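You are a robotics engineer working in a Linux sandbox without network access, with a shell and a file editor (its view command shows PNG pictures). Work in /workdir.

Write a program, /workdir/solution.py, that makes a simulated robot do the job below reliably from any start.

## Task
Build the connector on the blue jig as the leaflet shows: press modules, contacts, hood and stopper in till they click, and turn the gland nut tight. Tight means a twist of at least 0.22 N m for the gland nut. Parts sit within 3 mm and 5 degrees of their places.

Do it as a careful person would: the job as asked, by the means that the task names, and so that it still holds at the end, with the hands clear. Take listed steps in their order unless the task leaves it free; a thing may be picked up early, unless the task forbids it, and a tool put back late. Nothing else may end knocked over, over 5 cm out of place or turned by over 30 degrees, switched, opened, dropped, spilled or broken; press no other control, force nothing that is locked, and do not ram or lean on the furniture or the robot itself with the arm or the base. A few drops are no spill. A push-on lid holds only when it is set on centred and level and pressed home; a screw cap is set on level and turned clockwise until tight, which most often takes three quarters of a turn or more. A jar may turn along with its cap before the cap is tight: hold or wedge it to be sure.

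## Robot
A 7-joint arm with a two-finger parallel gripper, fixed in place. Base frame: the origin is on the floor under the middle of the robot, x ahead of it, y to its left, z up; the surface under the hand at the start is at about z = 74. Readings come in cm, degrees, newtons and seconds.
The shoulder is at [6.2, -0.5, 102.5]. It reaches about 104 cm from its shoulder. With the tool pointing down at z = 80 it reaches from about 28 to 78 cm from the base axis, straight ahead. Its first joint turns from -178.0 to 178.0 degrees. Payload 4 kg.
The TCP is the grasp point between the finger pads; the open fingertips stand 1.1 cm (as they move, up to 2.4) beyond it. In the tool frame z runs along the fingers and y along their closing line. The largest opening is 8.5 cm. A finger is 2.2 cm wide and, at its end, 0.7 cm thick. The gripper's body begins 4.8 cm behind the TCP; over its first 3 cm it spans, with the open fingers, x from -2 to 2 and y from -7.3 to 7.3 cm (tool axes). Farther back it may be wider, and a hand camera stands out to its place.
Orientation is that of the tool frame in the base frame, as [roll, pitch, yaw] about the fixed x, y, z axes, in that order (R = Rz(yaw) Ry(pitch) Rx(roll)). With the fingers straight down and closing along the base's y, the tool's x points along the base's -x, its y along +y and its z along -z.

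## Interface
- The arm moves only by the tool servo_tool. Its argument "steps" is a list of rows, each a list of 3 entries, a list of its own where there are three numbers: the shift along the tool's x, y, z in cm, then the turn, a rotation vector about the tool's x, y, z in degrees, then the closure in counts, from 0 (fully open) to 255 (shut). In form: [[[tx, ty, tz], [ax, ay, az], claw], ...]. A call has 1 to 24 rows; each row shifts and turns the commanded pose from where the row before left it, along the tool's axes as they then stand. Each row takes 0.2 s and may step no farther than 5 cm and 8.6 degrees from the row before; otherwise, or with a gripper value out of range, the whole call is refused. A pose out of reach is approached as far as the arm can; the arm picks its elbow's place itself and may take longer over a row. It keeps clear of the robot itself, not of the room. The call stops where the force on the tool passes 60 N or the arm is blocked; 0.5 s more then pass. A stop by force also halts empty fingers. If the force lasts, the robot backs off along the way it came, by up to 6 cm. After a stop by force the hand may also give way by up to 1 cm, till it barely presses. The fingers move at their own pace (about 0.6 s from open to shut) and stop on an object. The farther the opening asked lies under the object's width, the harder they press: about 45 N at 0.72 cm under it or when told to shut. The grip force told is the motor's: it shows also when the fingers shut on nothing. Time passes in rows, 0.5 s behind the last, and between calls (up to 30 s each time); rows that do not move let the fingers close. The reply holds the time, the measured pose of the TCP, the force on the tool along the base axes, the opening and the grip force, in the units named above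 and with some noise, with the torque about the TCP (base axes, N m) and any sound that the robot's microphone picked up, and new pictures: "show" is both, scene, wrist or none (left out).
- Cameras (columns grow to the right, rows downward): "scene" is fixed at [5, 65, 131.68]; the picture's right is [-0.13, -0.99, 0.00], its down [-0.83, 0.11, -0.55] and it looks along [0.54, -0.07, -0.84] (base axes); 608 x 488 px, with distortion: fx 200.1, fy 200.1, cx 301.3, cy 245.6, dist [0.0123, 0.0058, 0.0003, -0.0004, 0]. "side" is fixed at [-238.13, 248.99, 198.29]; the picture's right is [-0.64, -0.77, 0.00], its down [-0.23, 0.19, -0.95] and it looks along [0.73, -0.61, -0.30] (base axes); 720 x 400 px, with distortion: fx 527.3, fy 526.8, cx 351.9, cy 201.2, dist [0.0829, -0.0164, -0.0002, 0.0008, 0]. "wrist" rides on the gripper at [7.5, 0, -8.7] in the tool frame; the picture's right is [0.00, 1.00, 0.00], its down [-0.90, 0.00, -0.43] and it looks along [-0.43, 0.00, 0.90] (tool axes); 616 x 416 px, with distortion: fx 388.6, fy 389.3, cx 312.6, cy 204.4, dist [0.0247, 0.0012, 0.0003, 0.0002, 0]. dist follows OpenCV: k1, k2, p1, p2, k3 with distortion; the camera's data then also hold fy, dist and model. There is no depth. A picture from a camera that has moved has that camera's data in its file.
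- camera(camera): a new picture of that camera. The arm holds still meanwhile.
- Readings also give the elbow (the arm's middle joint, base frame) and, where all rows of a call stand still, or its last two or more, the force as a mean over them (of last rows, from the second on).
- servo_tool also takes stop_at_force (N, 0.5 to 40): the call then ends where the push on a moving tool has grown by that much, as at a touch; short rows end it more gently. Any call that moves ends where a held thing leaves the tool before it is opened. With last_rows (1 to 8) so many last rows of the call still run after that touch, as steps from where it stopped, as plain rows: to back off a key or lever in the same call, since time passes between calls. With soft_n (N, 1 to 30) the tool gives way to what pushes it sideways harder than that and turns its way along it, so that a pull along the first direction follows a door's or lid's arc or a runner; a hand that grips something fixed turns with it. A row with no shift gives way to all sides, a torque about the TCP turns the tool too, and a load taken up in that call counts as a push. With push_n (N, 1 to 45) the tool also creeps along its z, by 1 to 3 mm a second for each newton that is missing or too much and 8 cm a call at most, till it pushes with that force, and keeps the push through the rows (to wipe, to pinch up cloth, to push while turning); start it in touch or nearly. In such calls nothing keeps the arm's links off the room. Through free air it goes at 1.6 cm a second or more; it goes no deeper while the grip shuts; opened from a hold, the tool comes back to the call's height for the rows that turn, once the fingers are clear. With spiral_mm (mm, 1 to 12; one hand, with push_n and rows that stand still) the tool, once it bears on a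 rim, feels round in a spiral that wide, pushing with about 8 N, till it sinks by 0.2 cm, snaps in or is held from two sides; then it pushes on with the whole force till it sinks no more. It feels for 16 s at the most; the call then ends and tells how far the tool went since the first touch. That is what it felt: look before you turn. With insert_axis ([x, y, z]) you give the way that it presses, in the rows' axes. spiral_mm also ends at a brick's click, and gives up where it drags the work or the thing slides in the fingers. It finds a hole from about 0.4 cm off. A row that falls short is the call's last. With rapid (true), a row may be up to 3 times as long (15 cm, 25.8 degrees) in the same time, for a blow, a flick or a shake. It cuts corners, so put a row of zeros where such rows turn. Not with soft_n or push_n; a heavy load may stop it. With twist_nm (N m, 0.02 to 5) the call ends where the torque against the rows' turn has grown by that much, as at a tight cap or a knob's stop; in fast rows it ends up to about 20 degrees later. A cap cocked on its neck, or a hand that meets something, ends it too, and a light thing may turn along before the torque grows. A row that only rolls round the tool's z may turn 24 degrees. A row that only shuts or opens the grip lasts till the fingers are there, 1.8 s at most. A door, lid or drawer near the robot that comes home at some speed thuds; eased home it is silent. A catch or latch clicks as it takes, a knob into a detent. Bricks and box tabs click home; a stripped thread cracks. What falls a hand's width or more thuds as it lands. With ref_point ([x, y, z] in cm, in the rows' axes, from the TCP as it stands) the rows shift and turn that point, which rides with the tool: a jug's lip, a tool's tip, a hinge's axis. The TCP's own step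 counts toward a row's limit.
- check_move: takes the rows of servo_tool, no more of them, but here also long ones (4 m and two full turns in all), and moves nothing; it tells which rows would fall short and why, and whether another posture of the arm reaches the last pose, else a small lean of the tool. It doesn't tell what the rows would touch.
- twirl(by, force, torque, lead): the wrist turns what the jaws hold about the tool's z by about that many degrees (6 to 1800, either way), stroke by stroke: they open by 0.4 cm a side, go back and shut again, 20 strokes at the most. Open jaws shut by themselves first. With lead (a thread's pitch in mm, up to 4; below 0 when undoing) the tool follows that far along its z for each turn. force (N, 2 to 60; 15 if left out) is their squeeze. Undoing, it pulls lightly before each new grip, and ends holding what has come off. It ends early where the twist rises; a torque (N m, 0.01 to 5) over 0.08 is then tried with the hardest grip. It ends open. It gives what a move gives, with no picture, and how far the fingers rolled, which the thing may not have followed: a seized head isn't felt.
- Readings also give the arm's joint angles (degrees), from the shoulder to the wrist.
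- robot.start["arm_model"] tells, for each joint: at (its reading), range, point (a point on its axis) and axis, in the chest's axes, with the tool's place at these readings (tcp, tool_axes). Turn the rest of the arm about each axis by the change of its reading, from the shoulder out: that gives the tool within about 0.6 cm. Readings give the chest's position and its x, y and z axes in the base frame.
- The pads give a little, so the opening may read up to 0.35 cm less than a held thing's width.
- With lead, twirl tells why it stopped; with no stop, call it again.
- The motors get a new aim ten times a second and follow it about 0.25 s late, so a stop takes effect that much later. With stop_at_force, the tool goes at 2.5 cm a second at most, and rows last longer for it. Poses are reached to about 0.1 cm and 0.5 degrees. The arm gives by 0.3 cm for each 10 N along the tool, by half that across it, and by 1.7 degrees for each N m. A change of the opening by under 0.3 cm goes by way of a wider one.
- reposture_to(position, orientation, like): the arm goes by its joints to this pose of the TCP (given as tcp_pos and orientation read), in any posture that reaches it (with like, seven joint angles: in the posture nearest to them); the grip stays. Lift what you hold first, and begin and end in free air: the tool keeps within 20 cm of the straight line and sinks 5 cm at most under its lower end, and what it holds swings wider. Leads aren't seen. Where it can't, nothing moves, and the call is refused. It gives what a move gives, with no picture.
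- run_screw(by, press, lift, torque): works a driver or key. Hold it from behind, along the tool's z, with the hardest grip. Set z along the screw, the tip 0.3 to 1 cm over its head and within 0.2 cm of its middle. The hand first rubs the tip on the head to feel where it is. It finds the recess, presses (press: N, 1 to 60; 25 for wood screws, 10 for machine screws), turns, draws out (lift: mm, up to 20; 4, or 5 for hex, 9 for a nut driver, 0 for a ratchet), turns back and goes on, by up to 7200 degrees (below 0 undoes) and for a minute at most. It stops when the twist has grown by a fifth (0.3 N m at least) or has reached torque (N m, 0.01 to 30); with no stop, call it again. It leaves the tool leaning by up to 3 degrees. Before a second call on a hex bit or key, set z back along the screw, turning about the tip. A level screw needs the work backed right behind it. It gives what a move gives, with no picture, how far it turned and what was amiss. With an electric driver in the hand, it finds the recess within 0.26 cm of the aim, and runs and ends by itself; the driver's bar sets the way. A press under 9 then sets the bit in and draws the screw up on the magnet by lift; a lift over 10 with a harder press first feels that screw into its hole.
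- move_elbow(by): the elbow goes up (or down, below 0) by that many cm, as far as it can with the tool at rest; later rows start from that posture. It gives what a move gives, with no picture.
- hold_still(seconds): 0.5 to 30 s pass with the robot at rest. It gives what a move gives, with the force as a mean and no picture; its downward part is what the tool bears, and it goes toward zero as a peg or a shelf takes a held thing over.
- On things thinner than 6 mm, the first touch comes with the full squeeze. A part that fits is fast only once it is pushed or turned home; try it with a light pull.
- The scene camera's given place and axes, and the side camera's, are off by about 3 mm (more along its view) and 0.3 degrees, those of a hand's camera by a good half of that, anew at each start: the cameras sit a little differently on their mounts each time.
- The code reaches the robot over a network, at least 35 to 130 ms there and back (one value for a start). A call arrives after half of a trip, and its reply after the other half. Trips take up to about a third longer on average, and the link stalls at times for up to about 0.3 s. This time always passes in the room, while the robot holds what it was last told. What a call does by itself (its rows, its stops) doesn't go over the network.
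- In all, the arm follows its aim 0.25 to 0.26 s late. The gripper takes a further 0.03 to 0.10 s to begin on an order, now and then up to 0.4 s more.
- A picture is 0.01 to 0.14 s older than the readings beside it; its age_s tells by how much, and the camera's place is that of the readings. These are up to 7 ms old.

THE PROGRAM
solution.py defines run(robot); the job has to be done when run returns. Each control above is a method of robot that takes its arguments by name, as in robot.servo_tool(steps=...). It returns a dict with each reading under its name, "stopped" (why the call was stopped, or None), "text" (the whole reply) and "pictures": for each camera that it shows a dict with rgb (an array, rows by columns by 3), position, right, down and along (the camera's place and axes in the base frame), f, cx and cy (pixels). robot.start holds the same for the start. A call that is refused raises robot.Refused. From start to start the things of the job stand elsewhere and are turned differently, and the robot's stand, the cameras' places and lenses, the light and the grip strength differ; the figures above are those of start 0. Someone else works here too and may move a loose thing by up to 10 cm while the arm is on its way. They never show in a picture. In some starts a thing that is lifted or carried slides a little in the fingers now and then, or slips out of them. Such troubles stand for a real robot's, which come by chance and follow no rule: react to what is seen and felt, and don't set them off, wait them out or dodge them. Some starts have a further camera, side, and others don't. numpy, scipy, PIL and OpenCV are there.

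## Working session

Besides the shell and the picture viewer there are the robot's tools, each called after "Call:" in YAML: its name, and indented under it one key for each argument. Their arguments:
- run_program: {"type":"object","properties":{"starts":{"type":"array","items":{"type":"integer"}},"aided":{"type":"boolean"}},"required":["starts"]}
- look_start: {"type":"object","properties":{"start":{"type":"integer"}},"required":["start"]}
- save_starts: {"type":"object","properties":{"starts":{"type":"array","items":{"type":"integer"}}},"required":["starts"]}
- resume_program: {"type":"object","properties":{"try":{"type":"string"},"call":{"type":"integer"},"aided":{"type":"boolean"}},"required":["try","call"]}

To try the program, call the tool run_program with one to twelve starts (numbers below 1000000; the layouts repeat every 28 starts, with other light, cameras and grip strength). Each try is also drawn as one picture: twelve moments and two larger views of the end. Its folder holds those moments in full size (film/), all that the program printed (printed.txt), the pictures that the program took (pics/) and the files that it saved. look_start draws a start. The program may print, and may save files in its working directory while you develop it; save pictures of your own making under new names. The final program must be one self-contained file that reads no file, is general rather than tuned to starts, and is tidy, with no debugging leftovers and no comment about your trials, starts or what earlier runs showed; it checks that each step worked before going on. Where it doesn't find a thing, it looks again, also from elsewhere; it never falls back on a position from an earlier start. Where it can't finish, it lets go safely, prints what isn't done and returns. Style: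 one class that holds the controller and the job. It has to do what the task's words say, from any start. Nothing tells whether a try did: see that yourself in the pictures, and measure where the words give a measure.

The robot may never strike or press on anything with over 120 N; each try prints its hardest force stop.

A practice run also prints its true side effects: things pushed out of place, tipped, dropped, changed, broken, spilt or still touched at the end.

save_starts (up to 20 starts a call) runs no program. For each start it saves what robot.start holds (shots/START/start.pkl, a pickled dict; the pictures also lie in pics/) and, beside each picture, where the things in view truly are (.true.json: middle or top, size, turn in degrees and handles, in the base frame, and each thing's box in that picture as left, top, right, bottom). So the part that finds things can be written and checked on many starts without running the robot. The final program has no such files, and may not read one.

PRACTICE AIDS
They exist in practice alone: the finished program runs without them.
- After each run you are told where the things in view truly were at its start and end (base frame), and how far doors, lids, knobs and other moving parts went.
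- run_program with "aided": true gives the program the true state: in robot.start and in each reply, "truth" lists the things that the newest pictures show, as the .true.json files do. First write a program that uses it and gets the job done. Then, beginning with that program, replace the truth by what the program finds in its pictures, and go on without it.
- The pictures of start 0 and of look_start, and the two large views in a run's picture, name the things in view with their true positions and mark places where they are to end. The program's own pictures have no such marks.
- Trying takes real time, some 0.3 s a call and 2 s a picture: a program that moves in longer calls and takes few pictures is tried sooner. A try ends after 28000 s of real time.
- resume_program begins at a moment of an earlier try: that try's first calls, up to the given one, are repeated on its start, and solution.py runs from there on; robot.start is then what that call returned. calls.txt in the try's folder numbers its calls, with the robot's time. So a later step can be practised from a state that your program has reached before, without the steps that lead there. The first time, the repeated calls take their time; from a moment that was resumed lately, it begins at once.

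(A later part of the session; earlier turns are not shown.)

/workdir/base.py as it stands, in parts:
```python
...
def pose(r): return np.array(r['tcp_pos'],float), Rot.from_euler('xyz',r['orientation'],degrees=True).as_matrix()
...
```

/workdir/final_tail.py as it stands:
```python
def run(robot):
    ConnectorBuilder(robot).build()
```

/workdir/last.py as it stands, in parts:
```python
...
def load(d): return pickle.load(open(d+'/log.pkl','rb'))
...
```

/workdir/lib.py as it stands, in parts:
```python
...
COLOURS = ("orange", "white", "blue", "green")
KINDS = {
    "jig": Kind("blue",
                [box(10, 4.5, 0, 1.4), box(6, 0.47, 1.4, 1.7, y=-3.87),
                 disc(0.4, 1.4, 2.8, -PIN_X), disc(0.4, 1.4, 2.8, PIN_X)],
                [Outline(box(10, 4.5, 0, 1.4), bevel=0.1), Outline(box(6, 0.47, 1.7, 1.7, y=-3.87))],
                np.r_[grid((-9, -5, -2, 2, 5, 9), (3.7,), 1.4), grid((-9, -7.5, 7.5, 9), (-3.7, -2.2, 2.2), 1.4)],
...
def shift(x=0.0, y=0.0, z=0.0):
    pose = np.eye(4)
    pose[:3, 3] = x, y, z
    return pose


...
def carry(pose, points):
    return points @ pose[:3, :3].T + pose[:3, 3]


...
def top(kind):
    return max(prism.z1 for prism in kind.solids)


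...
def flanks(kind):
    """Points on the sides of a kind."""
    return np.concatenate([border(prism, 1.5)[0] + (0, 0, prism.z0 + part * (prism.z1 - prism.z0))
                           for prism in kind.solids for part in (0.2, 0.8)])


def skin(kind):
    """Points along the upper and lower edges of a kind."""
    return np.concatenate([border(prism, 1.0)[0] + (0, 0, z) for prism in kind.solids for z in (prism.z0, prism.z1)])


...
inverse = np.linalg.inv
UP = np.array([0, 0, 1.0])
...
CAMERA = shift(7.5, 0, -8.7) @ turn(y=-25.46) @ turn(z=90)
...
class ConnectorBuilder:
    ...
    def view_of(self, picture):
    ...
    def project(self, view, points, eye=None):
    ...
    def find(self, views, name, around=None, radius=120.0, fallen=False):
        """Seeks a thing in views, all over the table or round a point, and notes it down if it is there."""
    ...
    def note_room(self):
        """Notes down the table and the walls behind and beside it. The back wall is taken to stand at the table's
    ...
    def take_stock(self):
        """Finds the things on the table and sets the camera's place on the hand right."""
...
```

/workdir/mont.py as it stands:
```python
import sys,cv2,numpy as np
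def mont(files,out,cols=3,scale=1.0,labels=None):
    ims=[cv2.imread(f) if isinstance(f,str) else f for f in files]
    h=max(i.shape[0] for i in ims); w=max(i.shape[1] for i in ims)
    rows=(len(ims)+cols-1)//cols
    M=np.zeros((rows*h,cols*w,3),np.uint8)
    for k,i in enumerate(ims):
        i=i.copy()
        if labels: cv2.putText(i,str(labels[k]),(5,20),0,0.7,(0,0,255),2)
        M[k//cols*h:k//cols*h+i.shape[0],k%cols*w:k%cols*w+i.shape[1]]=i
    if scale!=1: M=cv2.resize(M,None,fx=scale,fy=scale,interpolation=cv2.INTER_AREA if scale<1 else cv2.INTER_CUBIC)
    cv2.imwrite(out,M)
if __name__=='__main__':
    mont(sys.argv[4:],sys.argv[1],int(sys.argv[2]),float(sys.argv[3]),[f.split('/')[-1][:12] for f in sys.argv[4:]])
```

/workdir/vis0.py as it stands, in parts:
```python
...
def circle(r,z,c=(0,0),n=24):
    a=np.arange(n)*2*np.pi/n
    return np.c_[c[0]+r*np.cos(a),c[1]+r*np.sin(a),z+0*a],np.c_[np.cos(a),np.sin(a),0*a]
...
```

View /workdir/m1.png

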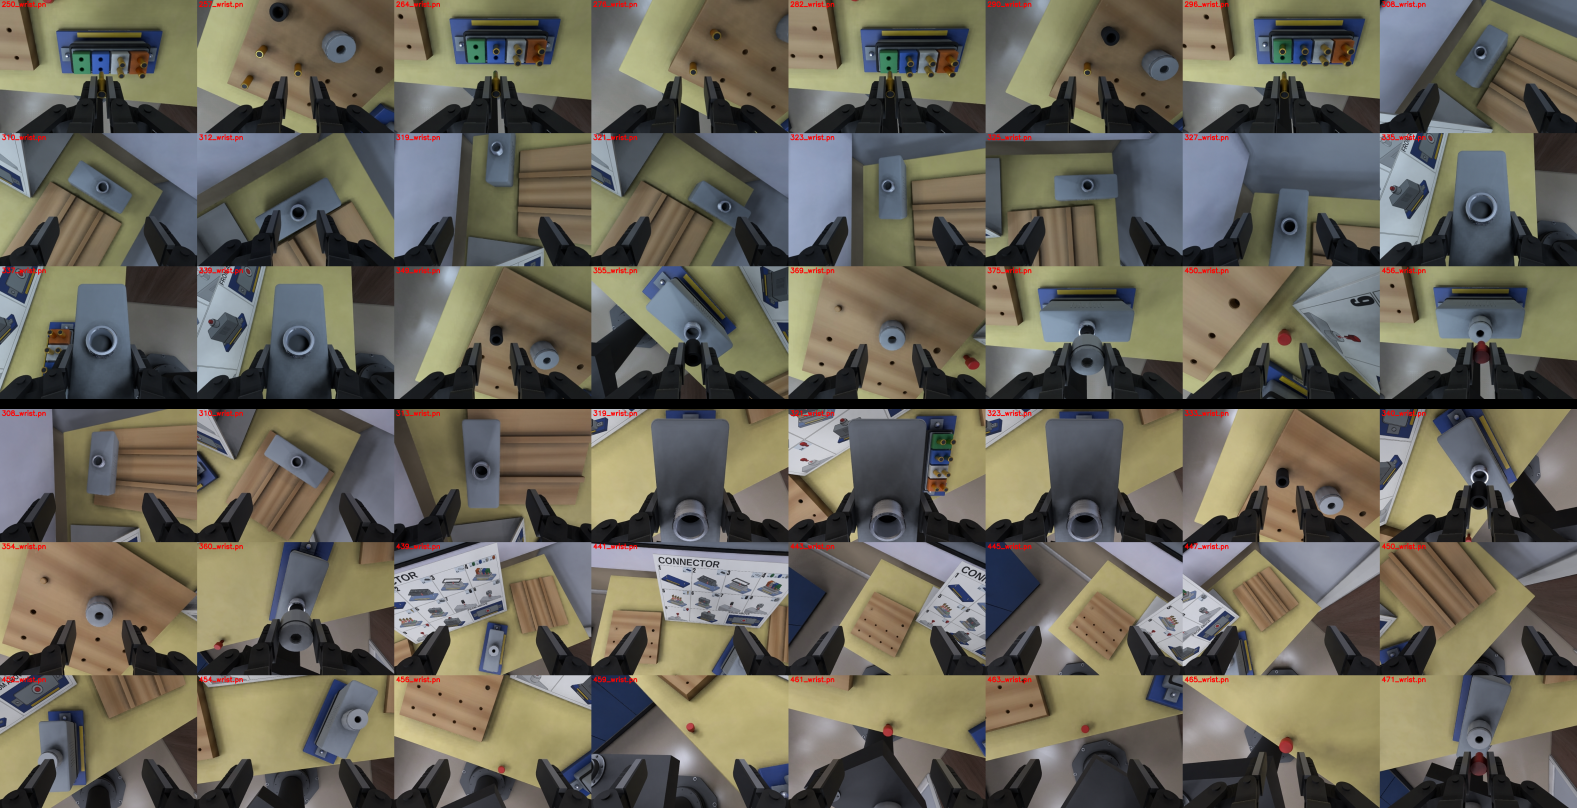

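View /workdir/m2.png

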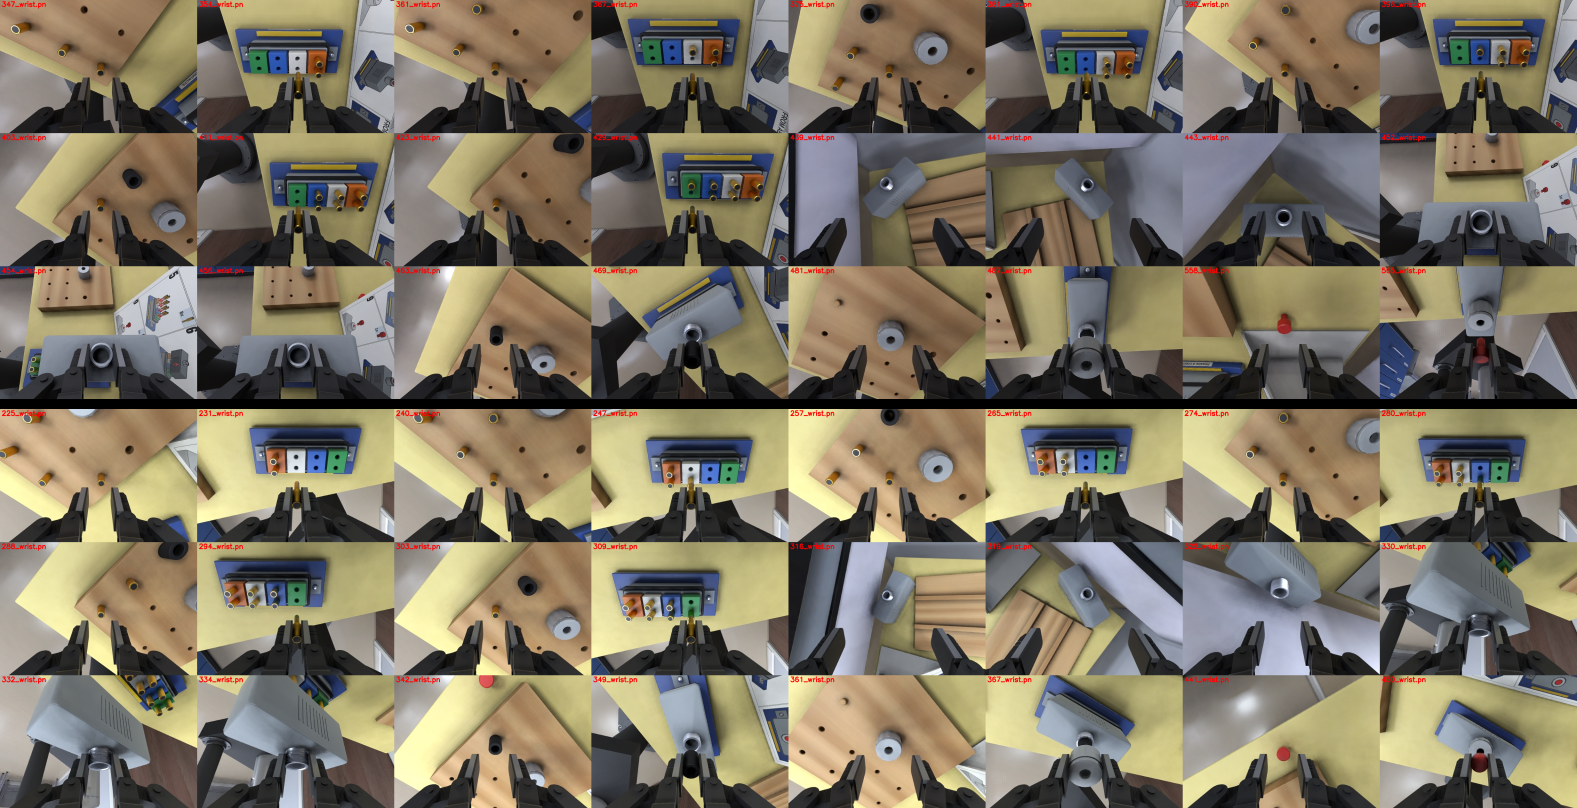

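```bash
cd /workdir && P=runs/043_start111/pics; python mont.py m1.png 3 0.8 $P/308_wrist.png $P/310_wrist.png $P/312_wrist.png $P/321_wrist.png $P/325_wrist.png $P/327_wrist.png; for n in 308 310 312 319; do cat $P/${n}_wrist.json | tr -d '\n ' | cut -c1-330; echo; done; grep -n camera runs/043_start111/calls.txt | tail -19 | head -8; sed -n '278,296p' runs/043_start111/calls.txt
```

```text
{"position":[76.9,21.62,105.37],"right":[-0.1992,-0.9651,-0.17],"down":[-0.9502,0.2326,-0.2073],"along":[0.2397,0.1202,-0.9634],"f":388.6,"cx":312.6,"cy":204.4,"fy":389.3,"dist":[0.0247,0.0012,0.0003,0.0002,0],"model":"radial","age_s":0.029}

{"position":[81.13,22.99,106.35],"right":[0.9618,-0.229,0.1499],"down":[-0.2327,-0.9726,0.0068],"along":[0.1441,-0.0415,-0.9887],"f":388.6,"cx":312.6,"cy":204.4,"fy":389.3,"dist":[0.0247,0.0012,0.0003,0.0002,0],"model":"radial","age_s":0.031}

{"position":[88.19,24.77,100.02],"right":[0.249,-0.9686,-0.0004],"down":[-0.9681,-0.2489,0.0261],"along":[-0.0253,-0.0061,-0.9997],"f":388.6,"cx":312.6,"cy":204.4,"fy":389.3,"dist":[0.0247,0.0012,0.0003,0.0002,0],"model":"radial","age_s":0.048}

{"position":[76.96,21.38,105.21],"right":[-0.6346,-0.7134,-0.2972],"down":[-0.728,0.6809,-0.0802],"along":[0.2595,0.1656,-0.9515],"f":388.6,"cx":312.6,"cy":204.4,"fy":389.3,"dist":[0.0247,0.0012,0.0003,0.0002,0],"model":"radial","age_s":0.041}

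249:249 482.3 s camera
255:255 492.1 s camera
266:266 512.7 s camera
268:268 517.5 s camera
270:270 522.3 s camera
276:276 533.4 s camera
278:278 538.5 s camera
280:280 544.7 s camera
278 538.5 s camera
279 544.6 s servo_tool
280 544.7 s camera
281 548.3 s servo_tool
282 548.4 s camera
283 553.5 s servo_tool
284 553.6 s camera
285 556.1 s servo_tool
286 560.1 s servo_tool
287 561.6 s servo_tool
288 562.9 s servo_tool
289 568.5 s servo_tool
290 570.3 s servo_tool
291 570.4 s camera
292 572.4 s servo_tool
293 572.5 s camera
294 574.6 s servo_tool
295 574.7 s camera
296 576.7 s servo_tool
```

View /workdir/m1.png

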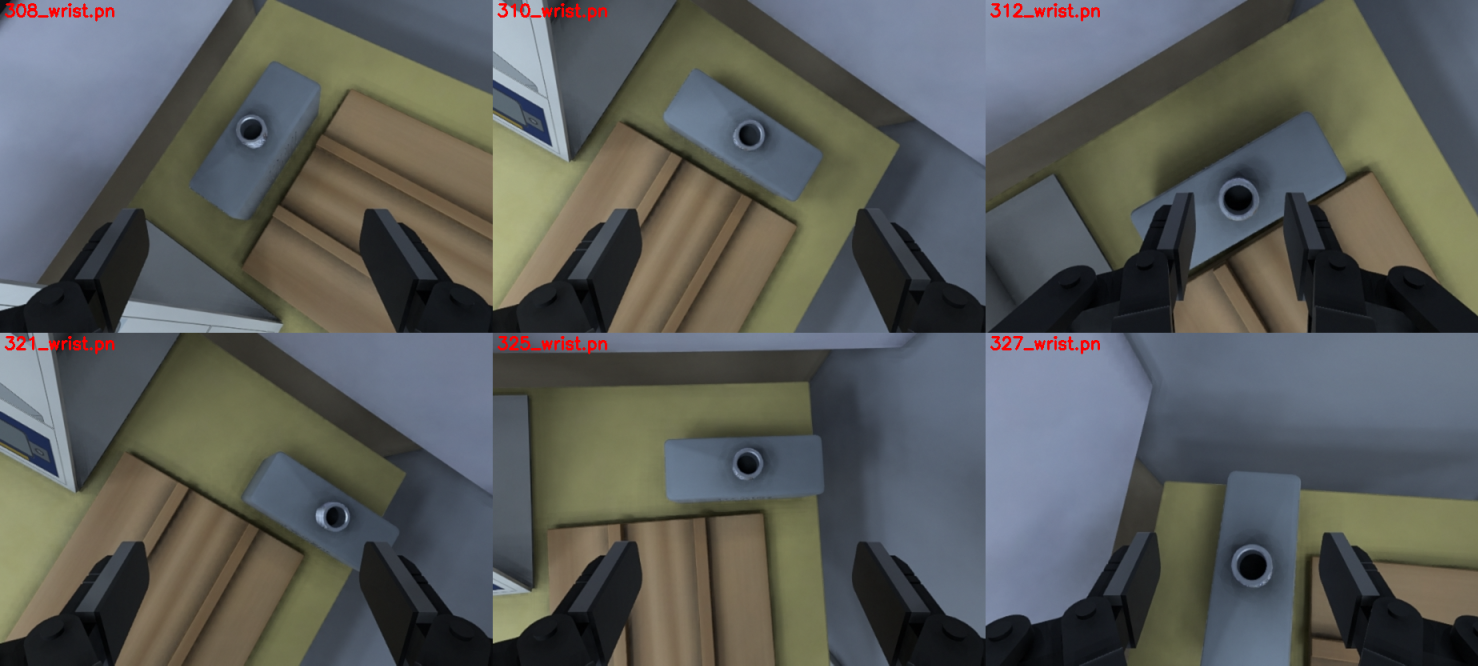

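Call:
run_program:
  starts: [119,120,121,122,123,124,125,126,128,129,130,131]

```text
start 119: the program ran to its end; ended at 781 s after 406 calls; force stops 0; side effects: none; picture: runs/044_start119/film.png
truly, at the start (base frame, cm): connector jig middle [41.2, 6.3, 75.4], turned 74.0 degrees; connector housing middle [55.4, -24.5, 78.1], turned -85.0 degrees; housing gasket middle [46.9, -25.2, 76.5], turned -85.0 degrees; rubber grommet middle [52.5, 53.8, 78.0], turned -90.0 degrees; orange module middle [57.8, 43.4, 79.0], turned -90.0 degrees; power contact middle [42.1, 53.7, 76.7], turned -90.0 degrees; power contact middle [47.3, 53.7, 76.7], turned -90.0 degrees; white module middle [57.7, 53.8, 79.0], turned -90.0 degrees; power contact middle [42.2, 48.5, 76.7], turned -90.0 degrees; power contact middle [47.4, 48.5, 76.7], turned -90.0 degrees; blue module middle [57.8, 38.2, 79.0], turned -90.0 degrees; power contact middle [42.2, 43.3, 76.7], turned -90.0 degrees; power contact middle [47.4, 43.3, 76.7], turned -90.0 degrees; green module middle [57.8, 48.6, 79.0], turned -90.0 degrees; power contact middle [42.2, 38.1, 76.7], turned -90.0 degrees; power contact middle [47.4, 38.1, 76.7], turned -90.0 degrees
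truly, at the end (base frame, cm): connector jig middle [41.2, 6.3, 75.4], turned 74.0 degrees; connector housing middle [41.2, 6.3, 77.3], turned 74.0 degrees; housing gasket middle [41.2, 6.3, 78.1], turned 74.0 degrees; connector hood middle [41.2, 6.3, 82.5], turned 74.0 degrees; gland nut middle [41.2, 6.3, 86.8], turned -134.0 degrees; gland stopper middle [41.2, 6.3, 87.9], turned -7.0 degrees; connector leaflet middle [61.6, 11.6, 87.3], turned -86.0 degrees; connector shell rest middle [55.4, -24.5, 75.1], turned -85.0 degrees
The connector is built.

start 120: the program ran to its end; ended at 939 s after 476 calls; force stops 0; side effects: none; picture: runs/044_start120/film.png
truly, at the start (base frame, cm): connector jig middle [45.5, 24.7, 75.4], turned -147.0 degrees; connector housing middle [66.4, 7.8, 78.1], turned -38.0 degrees; housing gasket middle [61.1, 1.0, 76.5], turned -38.0 degrees; orange module middle [24.5, 61.6, 79.0], turned -43.0 degrees; white module middle [17.0, 68.7, 79.0], turned -43.0 degrees; blue module middle [25.9, 55.8, 79.0], turned -139.0 degrees; green module middle [20.8, 65.2, 79.0], turned -43.0 degrees; connector hood middle [75.7, 20.2, 78.0], turned -46.0 degrees; gland nut middle [19.1, 59.6, 78.0], turned -43.0 degrees; connector leaflet middle [54.4, 47.3, 87.3], turned -45.0 degrees
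truly, at the end (base frame, cm): connector jig middle [45.5, 24.7, 75.4], turned -146.0 degrees; connector housing middle [45.5, 24.7, 77.3], turned -146.0 degrees; housing gasket middle [45.5, 24.7, 78.1], turned 34.0 degrees; orange module middle [49.4, 27.3, 78.3], turned -146.0 degrees; white module middle [46.8, 25.6, 78.3], turned -146.0 degrees; blue module middle [44.2, 23.8, 78.3], turned -146.0 degrees; green module middle [41.6, 22.1, 78.3], turned -146.0 degrees; connector hood middle [45.5, 24.7, 82.5], turned 34.0 degrees; gland nut middle [45.5, 24.7, 86.8], turned -98.0 degrees; gland stopper middle [45.5, 24.7, 87.9], turned 6.0 degrees; connector leaflet middle [54.4, 47.3, 87.3], turned -45.0 degrees; connector shell rest middle [66.4, 7.8, 75.1], turned -38.0 degrees
The connector is built.

start 121: the program ran to its end; ended at 848 s after 435 calls; force stops 0; side effects: none; picture: runs/044_start121/film.png
truly, at the start (base frame, cm): connector jig middle [38.8, 22.8, 75.4], turned -52.0 degrees; connector housing middle [67.9, 12.0, 78.1], turned -38.0 degrees; housing gasket middle [62.6, 5.2, 76.5], turned -38.0 degrees; rubber grommet middle [16.8, 70.8, 78.0], turned -48.0 degrees; orange module middle [27.6, 66.5, 79.0], turned -48.0 degrees; power contact middle [9.0, 63.9, 76.7], turned -48.0 degrees; power contact middle [12.9, 67.4, 76.7], turned -48.0 degrees; white module middle [20.7, 74.3, 79.0], turned -48.0 degrees; power contact middle [12.5, 60.0, 76.7], turned -48.0 degrees; power contact middle [16.3, 63.5, 76.7], turned -48.0 degrees; blue module middle [31.0, 62.6, 79.0], turned -48.0 degrees; power contact middle [15.9, 56.1, 76.7], turned -48.0 degrees; power contact middle [19.8, 59.6, 76.7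], turned -48.0 degrees; green module middle [24.1, 70.4, 79.0], turned -48.0 degrees; power contact middle [19.4, 52.3, 76.7], turned -48.0 degrees; power contact middle [23.2, 55.7, 76.7], turned -48.0 degrees
truly, at the end (base frame, cm): connector jig middle [38.8, 22.9, 75.4], turned -52.0 degrees; connector housing middle [38.8, 22.8, 77.3], turned -52.0 degrees; housing gasket middle [38.9, 22.8, 78.1], turned -52.0 degrees; white module middle [37.9, 24.1, 78.3], turned 128.0 degrees; connector hood middle [38.8, 22.8, 82.5], turned -52.0 degrees; gland nut middle [38.8, 22.8, 86.8], turned -99.0 degrees; gland stopper middle [38.8, 22.8, 87.9], turned 95.0 degrees; connector leaflet middle [52.2, 45.9, 87.3], turned -44.0 degrees; connector shell rest middle [67.9, 12.0, 75.1], turned -38.0 degrees
The connector is built.

start 122: the program ran to its end; ended at 787 s after 411 calls; force stops 0; side effects: none; picture: runs/044_start122/film.png
truly, at the start (base frame, cm): connector jig middle [37.2, -3.8, 75.4], turned 120.0 degrees; connector housing middle [46.5, -30.2, 78.1], turned -101.0 degrees; housing gasket middle [38.1, -28.6, 76.5], turned -101.0 degrees; orange module middle [50.5, 36.1, 79.0], turned -101.0 degrees; white module middle [52.5, 46.3, 79.0], turned -101.0 degrees; blue module middle [49.4, 31.0, 79.0], turned -101.0 degrees; power contact middle [40.3, 38.2, 76.7], turned -101.0 degrees; green module middle [51.5, 41.2, 79.0], turned -101.0 degrees; power contact middle [39.2, 33.1, 76.7], turned -101.0 degrees; connector hood middle [62.6, -36.7, 78.7], turned 118.0 degrees; gland nut middle [45.9, 39.7, 78.0], turned -101.0 degrees; gland stopper middle [43.0, 10.5, 75.3], turned 28.0 degrees; connector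 leaflet middle [61.9, 5.0, 87.3], turned -90.0 degrees; connector parts block middle [43.3, 40.2, 75.6], turned -101.0 degrees
truly, at the end (base frame, cm): connector jig middle [37.2, -3.8, 75.4], turned 120.0 degrees; connector housing middle [37.2, -3.8, 77.3], turned 120.0 degrees; housing gasket middle [37.3, -3.8, 78.1], turned -60.0 degrees; orange module middle [39.6, -7.9, 78.3], turned 120.0 degrees; white module middle [38.0, -5.2, 78.3], turned 120.0 degrees; blue module middle [36.5, -2.4, 78.3], turned 120.0 degrees; green module middle [34.9, 0.3, 78.3], turned 120.0 degrees; connector hood middle [37.2, -3.8, 82.5], turned 120.0 degrees; gland nut middle [37.2, -3.8, 86.8], turned -160.0 degrees; gland stopper middle [37.2, -3.8, 87.9], turned 11.0 degrees; connector leaflet middle [61.9, 5.0, 87.3], turned -90.0 degrees; connector shell rest middle [46.5, -30.2, 75.1], turned -101.0 degrees
The connector is built.

start 123: the program ran to its end; ended at 765 s after 430 calls; force stops 0; side effects: none; picture: runs/044_start123/film.png
truly, at the start (base frame, cm): connector jig middle [31.5, 38.5, 75.4], turned -45.0 degrees; connector housing middle [59.2, 15.6, 78.1], turned -54.0 degrees; housing gasket middle [52.3, 10.5, 76.5], turned -54.0 degrees; rubber grommet middle [6.2, 74.9, 78.0], turned -43.0 degrees; orange module middle [17.3, 71.6, 79.0], turned -43.0 degrees; power contact middle [-0.9, 67.3, 76.7], turned -43.0 degrees; power contact middle [2.6, 71.1, 76.7], turned -43.0 degrees; white module middle [9.7, 78.7, 79.0], turned -43.0 degrees; power contact middle [2.9, 63.7, 76.7], turned -43.0 degrees; power contact middle [6.4, 67.5, 76.7], turned -43.0 degrees; blue module middle [15.6, 65.9, 79.0],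 turned -107.0 degrees; power contact middle [6.7, 60.2, 76.7], turned -43.0 degrees; power contact middle [10.2, 64.0, 76.7], turned -43.0 degrees; green module middle [13.5, 75.2, 79.0], turned -43.0 degrees; power contact middle [10.5, 56.7, 76.7], turned -43.0 degrees; power contact middle [14.1, 60.5, 76.7], turned -43.0 degrees
truly, at the end (base frame, cm): connector jig middle [31.5, 38.6, 75.4], turned -45.0 degrees; connector housing middle [31.5, 38.5, 77.3], turned -45.0 degrees; housing gasket middle [31.4, 38.6, 78.1], turned 135.0 degrees; white module middle [30.4, 39.7, 78.3], turned -46.0 degrees; blue module middle [32.6, 37.4, 78.3], turned -45.0 degrees; green module middle [34.8, 35.2, 78.3], turned -45.0 degrees; connector hood middle [31.5, 38.5, 82.5], turned 135.0 degrees; gland nut middle [31.5, 38.5, 86.8], turned -85.0 degrees; gland stopper middle [31.5, 38.5, 87.9], turned -178.0 degrees; connector leaflet middle [43.6, 50.8, 87.3], turned -44.0 degrees
The connector is built.

start 124: the program ran to its end; ended at 865 s after 442 calls; force stops 0; side effects: none; picture: runs/044_start124/film.png
truly, at the start (base frame, cm): connector jig middle [39.1, 36.5, 75.4], turned 122.0 degrees; connector housing middle [59.1, 19.3, 78.1], turned -42.0 degrees; housing gasket middle [53.3, 12.9, 76.5], turned -42.0 degrees; orange module middle [17.3, 65.4, 79.0], turned 42.0 degrees; white module middle [8.9, 77.8, 79.0], turned -36.0 degrees; blue module middle [21.6, 68.7, 79.0], turned -36.0 degrees; green module middle [13.1, 74.8, 79.0], turned -36.0 degrees; connector hood middle [64.8, 25.7, 80.2], turned -42.0 degrees; gland nut middle [12.2, 69.1, 78.0], turned -36.0 degrees; gland stopper middle [32.6, 51.3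, 75.3], turned 173.0 degrees; connector leaflet middle [47.3, 54.3, 87.3], turned -45.0 degrees; connector shell rest middle [59.1, 19.3, 75.1], turned -42.0 degrees
truly, at the end (base frame, cm): connector jig middle [39.1, 36.6, 75.4], turned 122.0 degrees; connector housing middle [39.1, 36.6, 77.3], turned 122.0 degrees; housing gasket middle [39.1, 36.6, 78.1], turned 122.0 degrees; orange module middle [41.7, 32.6, 78.3], turned 123.0 degrees; white module middle [40.0, 35.2, 78.3], turned -58.0 degrees; blue module middle [38.3, 37.9, 78.3], turned -58.0 degrees; green module middle [36.6, 40.6, 78.3], turned -57.0 degrees; connector hood middle [39.1, 36.6, 82.5], turned 122.0 degrees; gland nut middle [39.1, 36.6, 86.8], turned -92.0 degrees; gland stopper middle [39.1, 36.6, 87.9], turned 90.0 degrees; connector leaflet middle [47.3, 54.3, 87.3], turned -45.0 degrees; connector shell rest middle [59.1, 19.3, 75.1], turned -42.0 degrees
The connector is built.

start 125: the program ran to its end; ended at 1132 s after 589 calls; force stops 0; side effects: none; picture: runs/044_start125/film.png
truly, at the start (base frame, cm): connector jig middle [29.4, 36.2, 75.4], turned 151.0 degrees; connector housing middle [46.8, 23.6, 75.9], turned 98.0 degrees; housing gasket middle [60.2, 1.1, 76.5], turned -48.0 degrees; orange module middle [24.7, 66.0, 79.0], turned -35.0 degrees; white module middle [16.1, 72.0, 79.0], turned -35.0 degrees; blue module middle [28.9, 63.1, 79.0], turned -35.0 degrees; green module middle [20.4, 69.0, 79.0], turned -35.0 degrees; connector hood middle [72.8, 12.8, 80.2], turned -48.0 degrees; gland nut middle [16.7, 63.8, 78.0], turned 38.0 degrees; connector leaflet middle [53.6, 45.7, 87.3], turned -45.0 degrees
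truly, at the end (base frame, cm): connector jig middle [29.4, 36.2, 75.4], turned 151.0 degrees; connector housing middle [29.4, 36.2, 77.3], turned 151.0 degrees; housing gasket middle [29.4, 36.3, 78.1], turned -29.0 degrees; orange module middle [33.5, 34.0, 78.3], turned 151.0 degrees; white module middle [30.8, 35.5, 78.3], turned 151.0 degrees; blue module middle [28.0, 37.0, 78.3], turned 152.0 degrees; green module middle [25.3, 38.5, 78.3], turned -29.0 degrees; connector hood middle [29.4, 36.2, 82.5], turned -29.0 degrees; gland nut middle [29.4, 36.2, 86.8], turned 12.0 degrees; gland stopper middle [29.4, 36.2, 87.9], turned -42.0 degrees; connector leaflet middle [53.6, 45.7, 87.3], turned -45.0 degrees; connector parts block middle [18.1, 61.1, 75.6], turned -35.0 degrees
Trouble: the housing is not home
The first module does not click: turning the housing round.
The connector is built.

start 126: the program ran to its end; ended at 816 s after 419 calls; force stops 0; side effects: none; picture: runs/044_start126/film.png
truly, at the start (base frame, cm): connector jig middle [39.0, 7.7, 75.4], turned -119.0 degrees; connector housing middle [44.4, -35.3, 78.1], turned -97.0 degrees; housing gasket middle [35.9, -34.2, 76.5], turned -97.0 degrees; orange module middle [48.0, 31.8, 79.0], turned -89.0 degrees; white module middle [47.8, 42.2, 79.0], turned -89.0 degrees; blue module middle [48.1, 26.6, 79.0], turned -89.0 degrees; green module middle [47.9, 37.0, 79.0], turned -89.0 degrees; connector hood middle [61.8, -36.1, 78.7], turned 41.0 degrees; gland nut middle [42.7, 34.4, 78.0], turned -89.0 degrees; connector leaflet middle [61.1, 0.0, 87.3], turned -88.0 degrees; connector parts block middle [40.1, 34.3, 75.6], turned -89.0 degrees
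truly, at the end (base frame, cm): connector jig middle [39.0, 7.7, 75.4], turned -119.0 degrees; connector housing middle [39.0, 7.7, 77.3], turned -119.0 degrees; housing gasket middle [39.1, 7.7, 78.1], turned 61.0 degrees; orange module middle [41.3, 11.8, 78.3], turned -119.0 degrees; white module middle [39.8, 9.1, 78.3], turned -119.0 degrees; blue module middle [38.3, 6.3, 78.3], turned -119.0 degrees; green module middle [36.7, 3.6, 78.3], turned -119.0 degrees; connector hood middle [62.6, -30.9, 76.6], turned 68.0 degrees; gland nut middle [42.7, 34.3, 78.0], turned -89.0 degrees; connector shell rest middle [43.7, -35.5, 75.1], turned -97.0 degrees; connector leaflet middle [61.1, 0.0, 87.3], turned -88.0 degrees
Trouble: stopped on the way: stopped in row 13: the held thing left the tool; the commanded pose is now the measured one
Trouble: the fingers touched something beside the hood
Trouble: the fingers touched something beside the hood
Trouble: the fingers touched something beside the hood
Trouble: the fingers touched something beside the hood
Trouble: the fingers touched something beside the hood
Trouble: the fingers touched something beside the hood
Trouble: the fingers touched something beside the hood
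Giving up: the step fails again and again. Not fitted: hood, grommet, nut, stopper

start 128: the program ran to its end; ended at 866 s after 452 calls; force stops 0; side effects: none; picture: runs/044_start128/film.png
truly, at the start (base frame, cm): connector jig middle [40.2, 20.1, 75.4], turned -69.0 degrees; connector housing middle [63.7, 6.1, 78.1], turned -35.0 degrees; housing gasket middle [58.7, -0.9, 76.5], turned -35.0 degrees; orange module middle [23.4, 63.5, 79.0], turned -41.0 degrees; white module middle [15.5, 70.3, 79.0], turned -41.0 degrees; blue module middle [27.4, 60.1, 79.0], turned -41.0 degrees; green module middle [19.5, 66.9, 79.0], turned -41.0 degrees; connector hood middle [79.1, 13.5, 78.6], turned -83.0 degrees; gland nut middle [18.1, 61.3, 78.0], turned -41.0 degrees; gland stopper middle [23.6, 35.6, 75.3], turned 74.0 degrees; connector leaflet middle [47.9, 40.4, 87.3], turned -45.0 degrees; connector parts block middle [16.4, 59.3, 75.6], turned -41.0 degrees
truly, at the end (base frame, cm): connector jig middle [40.2, 20.2, 75.4], turned -69.0 degrees; connector housing middle [40.2, 20.1, 77.3], turned -68.0 degrees; housing gasket middle [40.3, 20.1, 78.1], turned 112.0 degrees; orange module middle [38.5, 24.5, 78.3], turned -68.0 degrees; white module middle [39.7, 21.6, 78.3], turned -68.0 degrees; blue module middle [40.8, 18.7, 78.3], turned -69.0 degrees; green module middle [42.0, 15.7, 78.3], turned -68.0 degrees; connector hood middle [40.2, 20.1, 82.5], turned -69.0 degrees; gland nut middle [40.2, 20.1, 86.8], turned -93.0 degrees; gland stopper middle [40.2, 20.1, 87.9], turned 48.0 degrees; connector leaflet middle [47.9, 40.4, 87.3], turned -45.0 degrees; connector shell rest middle [63.7, 6.1, 75.1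], turned -35.0 degrees
Trouble: the fingers did not shut on the hood
The connector is built.

start 129: the program ran to its end; ended at 764 s after 422 calls; force stops 0; side effects: none; picture: runs/044_start129/film.png
truly, at the start (base frame, cm): connector jig middle [26.5, 26.9, 75.4], turned 113.0 degrees; connector housing middle [65.4, 10.2, 78.1], turned -42.0 degrees; housing gasket middle [59.6, 3.8, 76.5], turned -42.0 degrees; rubber grommet middle [6.8, 58.5, 78.0], turned -43.0 degrees; orange module middle [18.0, 55.3, 79.0], turned -43.0 degrees; power contact middle [-0.2, 50.8, 76.7], turned -43.0 degrees; power contact middle [3.3, 54.6, 76.7], turned -43.0 degrees; white module middle [10.3, 62.3, 79.0], turned -43.0 degrees; power contact middle [3.6, 47.3, 76.7], turned -43.0 degrees; power contact middle [7.1, 51.1, 76.7], turned -43.0 degrees; blue module middle [21.8, 51.7, 79.0], turned -43.0 degrees; power contact middle [7.4, 43.8, 76.7], turned -43.0 degrees; power contact middle [10.9, 47.6, 76.7], turned -43.0 degrees; green module middle [14.1, 58.8, 79.0], turned -43.0 degrees; power contact middle [11.2, 40.3, 76.7], turned -43.0 degrees; power contact middle [14.8, 44.1, 76.7], turned -43.0 degrees
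truly, at the end (base frame, cm): connector jig middle [26.5, 26.9, 75.4], turned 113.0 degrees; connector housing middle [26.5, 26.9, 77.3], turned 113.0 degrees; housing gasket middle [26.5, 26.9, 78.1], turned 114.0 degrees; connector hood middle [26.5, 26.9, 82.5], turned 114.0 degrees; gland nut middle [26.5, 26.9, 86.8], turned -169.0 degrees; gland stopper middle [26.5, 26.9, 87.9], turned -23.0 degrees; connector leaflet middle [47.3, 40.2, 87.3], turned -45.0 degrees; connector parts block middle [10.7, 51.2, 75.6], turned -43.0 degrees
The connector is built.

start 130: the program ran to its end; ended at 1043 s after 541 calls; force stops 0; side effects: none; picture: runs/044_start130/film.png
truly, at the start (base frame, cm): connector jig middle [35.3, 31.2, 75.4], turned -60.0 degrees; connector housing middle [56.8, 11.4, 76.6], turned -146.0 degrees; housing gasket middle [65.0, 0.3, 76.5], turned -47.0 degrees; orange module middle [32.3, 62.3, 79.0], turned -48.0 degrees; white module middle [25.4, 70.0, 79.0], turned -48.0 degrees; blue module middle [35.8, 58.4, 79.0], turned -48.0 degrees; green module middle [28.9, 66.2, 79.0], turned -48.0 degrees; power contact middle [28.0, 51.5, 76.7], turned -48.0 degrees; connector hood middle [77.5, 12.1, 80.2], turned -47.0 degrees; gland nut middle [26.7, 60.8, 78.0], turned -48.0 degrees; connector leaflet middle [57.3, 42.3, 87.3], turned -45.0 degrees; connector parts block middle [24.8, 59.0, 75.6], turned -48.0 degrees
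truly, at the end (base frame, cm): connector jig middle [35.2, 31.3, 75.4], turned -61.0 degrees; connector housing middle [35.3, 31.3, 77.3], turned -61.0 degrees; housing gasket middle [35.3, 31.3, 78.1], turned 119.0 degrees; orange module middle [33.0, 35.4, 78.3], turned -61.0 degrees; white module middle [34.5, 32.7, 78.3], turned -61.0 degrees; blue module middle [36.0, 29.9, 78.3], turned -61.0 degrees; green module middle [37.5, 27.2, 78.3], turned -61.0 degrees; connector hood middle [35.3, 31.3, 82.5], turned 119.0 degrees; gland nut middle [35.3, 31.3, 86.8], turned -93.0 degrees; gland stopper middle [35.3, 31.3, 87.9], turned 153.0 degrees; connector leaflet middle [57.3, 42.3, 87.3], turned -45.0 degrees; connector parts block middle [24.8, 58.9, 75.6], turned -48.0 degrees
The first module does not click: turning the housing round.
The connector is built.

start 131: the program ran to its end; ended at 779 s after 412 calls; force stops 0; side effects: none; picture: runs/044_start131/film.png
truly, at the start (base frame, cm): connector jig middle [39.3, 7.3, 75.4], turned 161.0 degrees; connector housing middle [49.4, -29.1, 78.1], turned -81.0 degrees; housing gasket middle [40.9, -30.4, 76.5], turned -81.0 degrees; orange module middle [52.4, 35.2, 79.0], turned -92.0 degrees; white module middle [52.9, 45.6, 79.0], turned -92.0 degrees; blue module middle [52.2, 30.0, 79.0], turned -92.0 degrees; green module middle [52.7, 40.4, 79.0], turned -92.0 degrees; power contact middle [41.9, 30.4, 76.7], turned -92.0 degrees; connector hood middle [57.9, -27.9, 80.2], turned -81.0 degrees; gland nut middle [47.4, 38.0, 78.0], turned -92.0 degrees; connector leaflet middle [61.9, 5.0, 87.3], turned -90.0 degrees; connector parts block middle [44.8, 38.1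, 75.6], turned -92.0 degrees
truly, at the end (base frame, cm): connector jig middle [39.3, 7.3, 75.4], turned 161.0 degrees; connector housing middle [39.3, 7.3, 77.3], turned 161.0 degrees; housing gasket middle [39.3, 7.3, 78.1], turned -19.0 degrees; orange module middle [43.8, 5.8, 78.3], turned 160.0 degrees; white module middle [40.8, 6.8, 78.3], turned 160.0 degrees; blue module middle [37.8, 7.8, 78.3], turned 161.0 degrees; green module middle [34.8, 8.9, 78.3], turned 161.0 degrees; connector hood middle [39.3, 7.3, 82.5], turned -20.0 degrees; gland nut middle [39.3, 7.3, 86.8], turned -141.0 degrees; gland stopper middle [39.3, 7.3, 87.9], turned 0.0 degrees; connector leaflet middle [61.9, 5.0, 87.3], turned -90.0 degrees; connector parts block middle [44.8, 38.0, 75.6], turned -92.0 degrees
The connector is built.
```

```bash
cd /workdir && P=runs/044_start126/pics; ls $P/*_wrist.png | sort -V | tail -n +44 | xargs -n1 basename | tr '\n' ' '; f=$(ls $P/*_wrist.png | sort -V | tail -n +50 | head -24); python mont.py m1.png 6 0.42 $f
```

```text
239_wrist.png 247_wrist.png 256_wrist.png 265_wrist.png 273_wrist.png 280_wrist.png 288_wrist.png 295_wrist.png 303_wrist.png 310_wrist.png 318_wrist.png 321_wrist.png 324_wrist.png 335_wrist.png 337_wrist.png 339_wrist.png 343_wrist.png 346_wrist.png 348_wrist.png 350_wrist.png 355_wrist.png 357_wrist.png 359_wrist.png 362_wrist.png 364_wrist.png 366_wrist.png 368_wrist.png 373_wrist.png 375_wrist.png 377_wrist.png 381_wrist.png 383_wrist.png 385_wrist.png 387_wrist.png 392_wrist.png 394_wrist.png 396_wrist.png 400_wrist.png 402_wrist.png 404_wrist.png 407_wrist.png 412_wrist.png 414_wrist.png 416_wrist.png 419_wrist.png 421_wrist.png 423_wrist.png 425_wrist.png 431_wrist.png 433_wrist.png 435_wrist.png 437_wrist.png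 439_wrist.png 442_wrist.png 444_wrist.png 450_wrist.png 452_wrist.png 454_wrist.png 457_wrist.png 459_wrist.png 461_wrist.png 463_wrist.png 
```

View /workdir/m1.png

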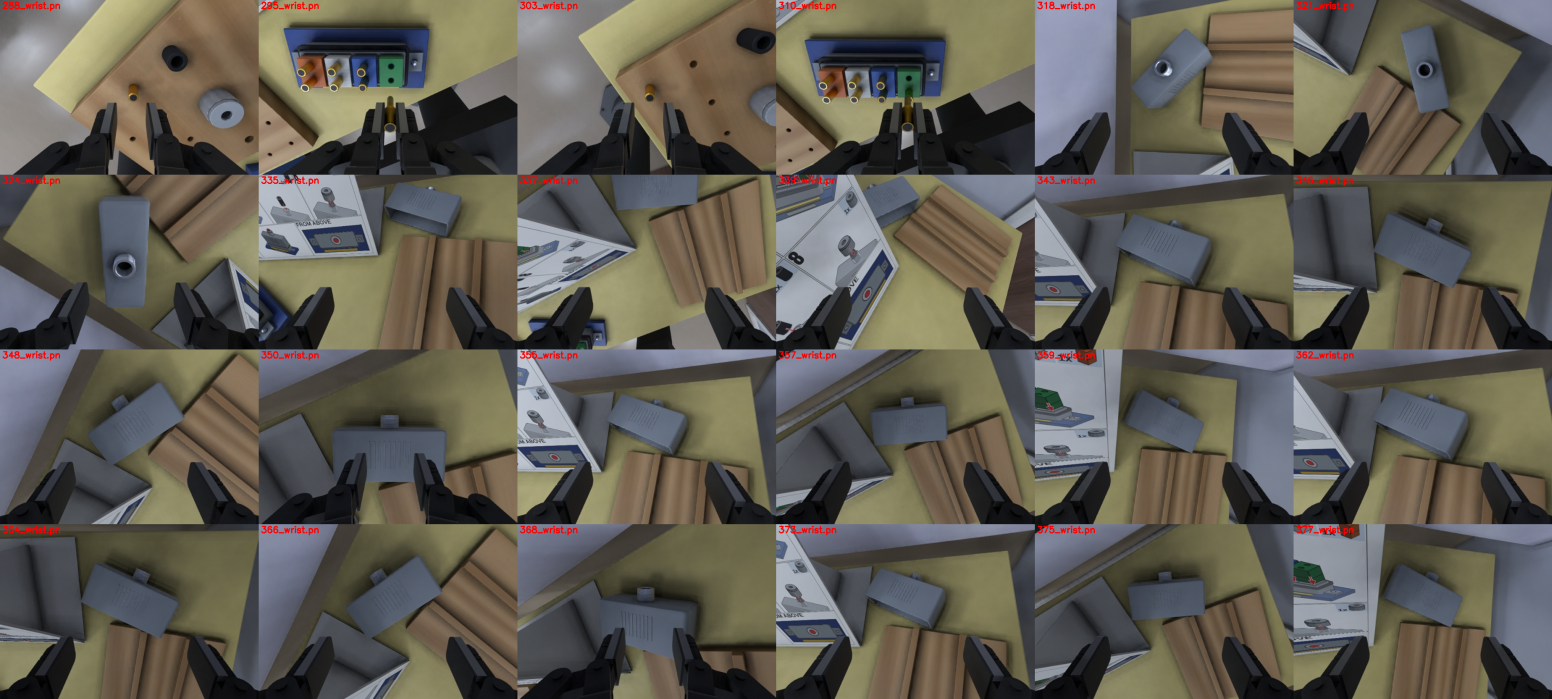

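```bash
cd /workdir && cmp solution.py final_v3.py && ls -t *.py | head -30 | tr '\n' ' '; grep -l '_wrist.json' *.py; cat runs/044_start126/pics/350_wrist.json | tr -d '\n '; echo; cat runs/044_start126/pics/368_wrist.json | tr -d '\n '
```

```text
final_v3.py solution.py lib.py e.py dev_gp.py t71.py t69.py t70.py dev_g.py gy.py t68.py t67.py t66.py t65.py t64.py t63.py t62.py t61.py t60.py final_v2.py dev_p.py dev_s.py t51.py t50.py final_v1.py final_tail.py t45.py show.py e1.py t49.py t61.py
t64.py
{"position":[66.46,-32.6,98.23],"right":[-0.3914,-0.9202,0.0059],"down":[-0.9118,0.3887,0.1321],"along":[-0.1239,0.0463,-0.9912],"f":388.6,"cx":312.6,"cy":204.4,"fy":389.3,"dist":[0.0247,0.0012,0.0003,0.0002,0],"model":"radial","age_s":0.017}
{"position":[64.74,-44.7,96.08],"right":[-0.3451,-0.7961,-0.4969],"down":[-0.936,0.253,0.2448],"along":[-0.0692,0.5497,-0.8326],"f":388.6,"cx":312.6,"cy":204.4,"fy":389.3,"dist":[0.0247,0.0012,0.0003,0.0002,0],"model":"radial","age_s":0.046}
```

```bash
cd /workdir && cat t64.py; cat build.sh; ls shots | tr '\n' ' '; ls runs/044_start126/pics | head -24 | tr '\n' ' '
```

```text
from t50 import *
D='runs/040_start107/pics/'
ims=[];labs=[]
for n in (489,494,496,498,501,503,505,508,513,515,517,519,521,523,525,532):
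    j=json.load(open(D+f'{n}_wrist.json'))
    print(n,np.round(j['position'],1),np.round(j['along'],2))
    ims.append(cv2.imread(D+f'{n}_wrist.png')); labs.append(str(n))
mont(ims,'tmp/a.png',4,0.7,labs)
#!/bin/bash
# build.sh [dev tail file]
cd /workdir; cat src/p0_head.py src/p1_see.py src/p2_move.py $(ls src/p3_job.py 2>/dev/null) > lib.py; cat lib.py $1 > solution.py
0 1 10 11 12 13 14 15 16 17 18 19 2 20 21 22 23 24 25 26 27 28 29 3 4 5 6 7 8 9 000_scene.json 000_scene.png 000_side.json 000_side.png 000_wrist.json 000_wrist.png 004_wrist.json 004_wrist.png 006_wrist.json 006_wrist.png 008_wrist.json 008_wrist.png 011_wrist.json 011_wrist.png 013_wrist.json 013_wrist.png 015_wrist.json 015_wrist.png 018_wrist.json 018_wrist.png 020_wrist.json 020_wrist.png 024_wrist.json 024_wrist.png 
```

Call:
save_starts:
  starts: [126]

```text
shots/126: start.pkl, pics/000_scene.true.json, pics/000_wrist.true.json, pics/000_side.true.json
```

```bash
cd /workdir && cat > rp.py <<'EOF'
"""offline replay of the pictures of a final run"""
import json,glob,pickle,os,sys,time
from lib import *
np.set_printoptions(legacy="1.25",suppress=True,precision=2)
class R:
    class Refused(Exception): pass
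class Replay(ConnectorBuilder):
    def __init__(s,run):
        n=int(run.split('start')[1]); r=R(); p=f'shots/{n}/start.pkl'
        r.start=pickle.load(open(p if os.path.exists(p) else f'shots/{n%28}/start.pkl','rb'))
        s.D=f'runs/{run}/pics/'; s.ids=sorted(int(os.path.basename(f)[:-10]) for f in glob.glob(s.D+'*_wrist.png'))[1:]; s.k=0
        super().__init__(r)
    def view(s,n,opening=8.53):
        j=json.load(open(s.D+f'{n:03d}_wrist.json')); j['rgb']=cv2.imread(s.D+f'{n:03d}_wrist.png')[...,::-1].copy()
        E=shift(*j['position']); E[:3,:3]=np.array([j['right'],j['down'],j['along']]).T
        s.tool=E@inverse(CAMERA); s.reading={**s.reading,'grip_width':opening}
        return s.view_of(j)
    def snap(s):
        s.k+=1; return s.view(s.ids[s.k-1])
    def send(s,poses,**o): s.tool=poses[-1]
    def travel(s,goal): s.tool=goal
    def overlook(s,a): return s.snap()
    def stock(s):
        f='tmp/stock_'+s.D.split('/')[1]+'.pkl'; keys=('mount','balance','table_z','table','table_size')
        if os.path.exists(f):
            d,th=pickle.load(open(f,'rb')); s.__dict__.update(d); s.things={n:SimpleNamespace(kind=KINDS[n],pose=p,score=1) for n,p in th.items()}; s.note_room()
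        else:
            s.take_stock(); pickle.dump(({k:getattr(s,k) for k in keys},{n:t.pose for n,t in s.things.items()}),open(f,'wb'))
    def draw(s,v,names,col=(0,0,255)):
        im=v.picture['rgb'][...,::-1].copy()
        for n in names:
            t=s.things[n]
            for p in s.project(v,np.r_[skin(t.kind),flanks(t.kind)]@t.pose[:3,:3].T+t.pose[:3,3]): cv2.circle(im,tuple(np.int32(p)),1,col,-1)
        return im
def desc(pose,kind): return f"c {carry(pose,UP*top(kind)/2)} z {pose[:3,2]} x {pose[:3,0]}"
EOF
cat > t72.py <<'EOF'
from rp import *
s=Replay('044_start126'); s.stock()
for n,t in s.things.items(): print(n,desc(t.pose,t.kind))
for n in ('housing','gasket',*COLOURS): s.things.pop(n,None)
s.astray.add('hood')
o=s.refine_fallen
def rf(views,name,pose,others):
    r=o(views,name,pose,others); print('  guess',desc(pose,KINDS[name]),'->',desc(r[0],KINDS[name]),round(r[1],2)); return r
s.refine_fallen=rf
ims=[]
for ids in ((343,346,348),(362,364,366)):
    V=[s.view(n) for n in ids]
    print(s.find(V,'hood',np.array([62.6,-30.9,76.6]),4,True),s.things['hood'].score,desc(s.things['hood'].pose,KINDS['hood']))
    ims.append(np.hstack([s.draw(v,['hood']) for v in V]))
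cv2.imwrite('m1.png',cv2.resize(np.vstack(ims),None,fx=0.85,fy=0.85))
EOF
export OMP_NUM_THREADS=1 OPENBLAS_NUM_THREADS=1; mkdir -p tmp; time python t72.py
```

```text
leaflet c [51.59 -0.43 75.  ] z [-0.86 -0.03  0.51] x [ 0.03 -1.    0.  ]
jig c [39.1   7.55 75.35] z [0. 0. 1.] x [-0.49 -0.87  0.  ]
hood c [ 62.11 -36.35  78.35] z [ 0.09 -0.    1.  ] x [-0.75 -0.66  0.07]
housing c [ 44.66 -35.73  75.9 ] z [0. 0. 1.] x [-0.12 -0.99  0.  ]
gasket c [ 36.19 -34.41  76.55] z [0. 0. 1.] x [-0.12 -0.99  0.  ]
rest c [ 44.67 -35.43  75.1 ] z [0. 0. 1.] x [-0.12 -0.99  0.  ]
orange c [48.2  32.15 76.3 ] z [0. 0. 1.] x [ 0.03 -1.    0.  ]
white c [47.96 42.19 79.  ] z [0. 0. 1.] x [ 0.03 -1.    0.  ]
blue c [48.27 26.64 76.3 ] z [0. 0. 1.] x [ 0.02 -1.    0.  ]
green c [48.01 36.98 79.  ] z [0. 0. 1.] x [-0.01 -1.    0.  ]
block c [39.82 34.31 75.35] z [0. 0. 1.] x [1.   0.01 0.  ]
nut c [42.79 34.32 78.  ] z [0. 0. 1.] x [1. 0. 0.]
grommet c [42.76 42.08 78.05] z [0. 0. 1.] x [1. 0. 0.]
stopper c [51.5  48.57 75.3 ] z [0. 0. 1.] x [1. 0. 0.]
  guess c [ 62.45 -31.05  76.6 ] z [ 0.93 -0.37  0.  ] x [0.37 0.93 0.  ] -> c [ 62.64 -31.01  76.6 ] z [ 0.92 -0.4   0.  ] x [0.4  0.92 0.  ] 0.83
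  guess c [ 60.35 -34.55  76.6 ] z [ 0.46 -0.89  0.  ] x [0.89 0.46 0.  ] -> c [ 60.19 -34.59  76.6 ] z [ 0.46 -0.89  0.  ] x [0.89 0.46 0.  ] 0.29
True 0.8028529905227747 c [ 62.64 -31.01  76.6 ] z [ 0.92 -0.4   0.  ] x [-0.4  -0.92  0.  ]
  guess c [ 62.45 -31.05  76.6 ] z [ 0.93 -0.37  0.  ] x [0.37 0.93 0.  ] -> c [ 62.58 -30.98  76.6 ] z [ 0.92 -0.4   0.  ] x [0.4  0.92 0.  ] 0.88
True 0.8532388091094765 c [ 62.58 -30.98  76.6 ] z [ 0.92 -0.4   0.  ] x [-0.4  -0.92  0.  ]
real	0m15.640s
user	0m14.571s
sys	0m1.010s
```

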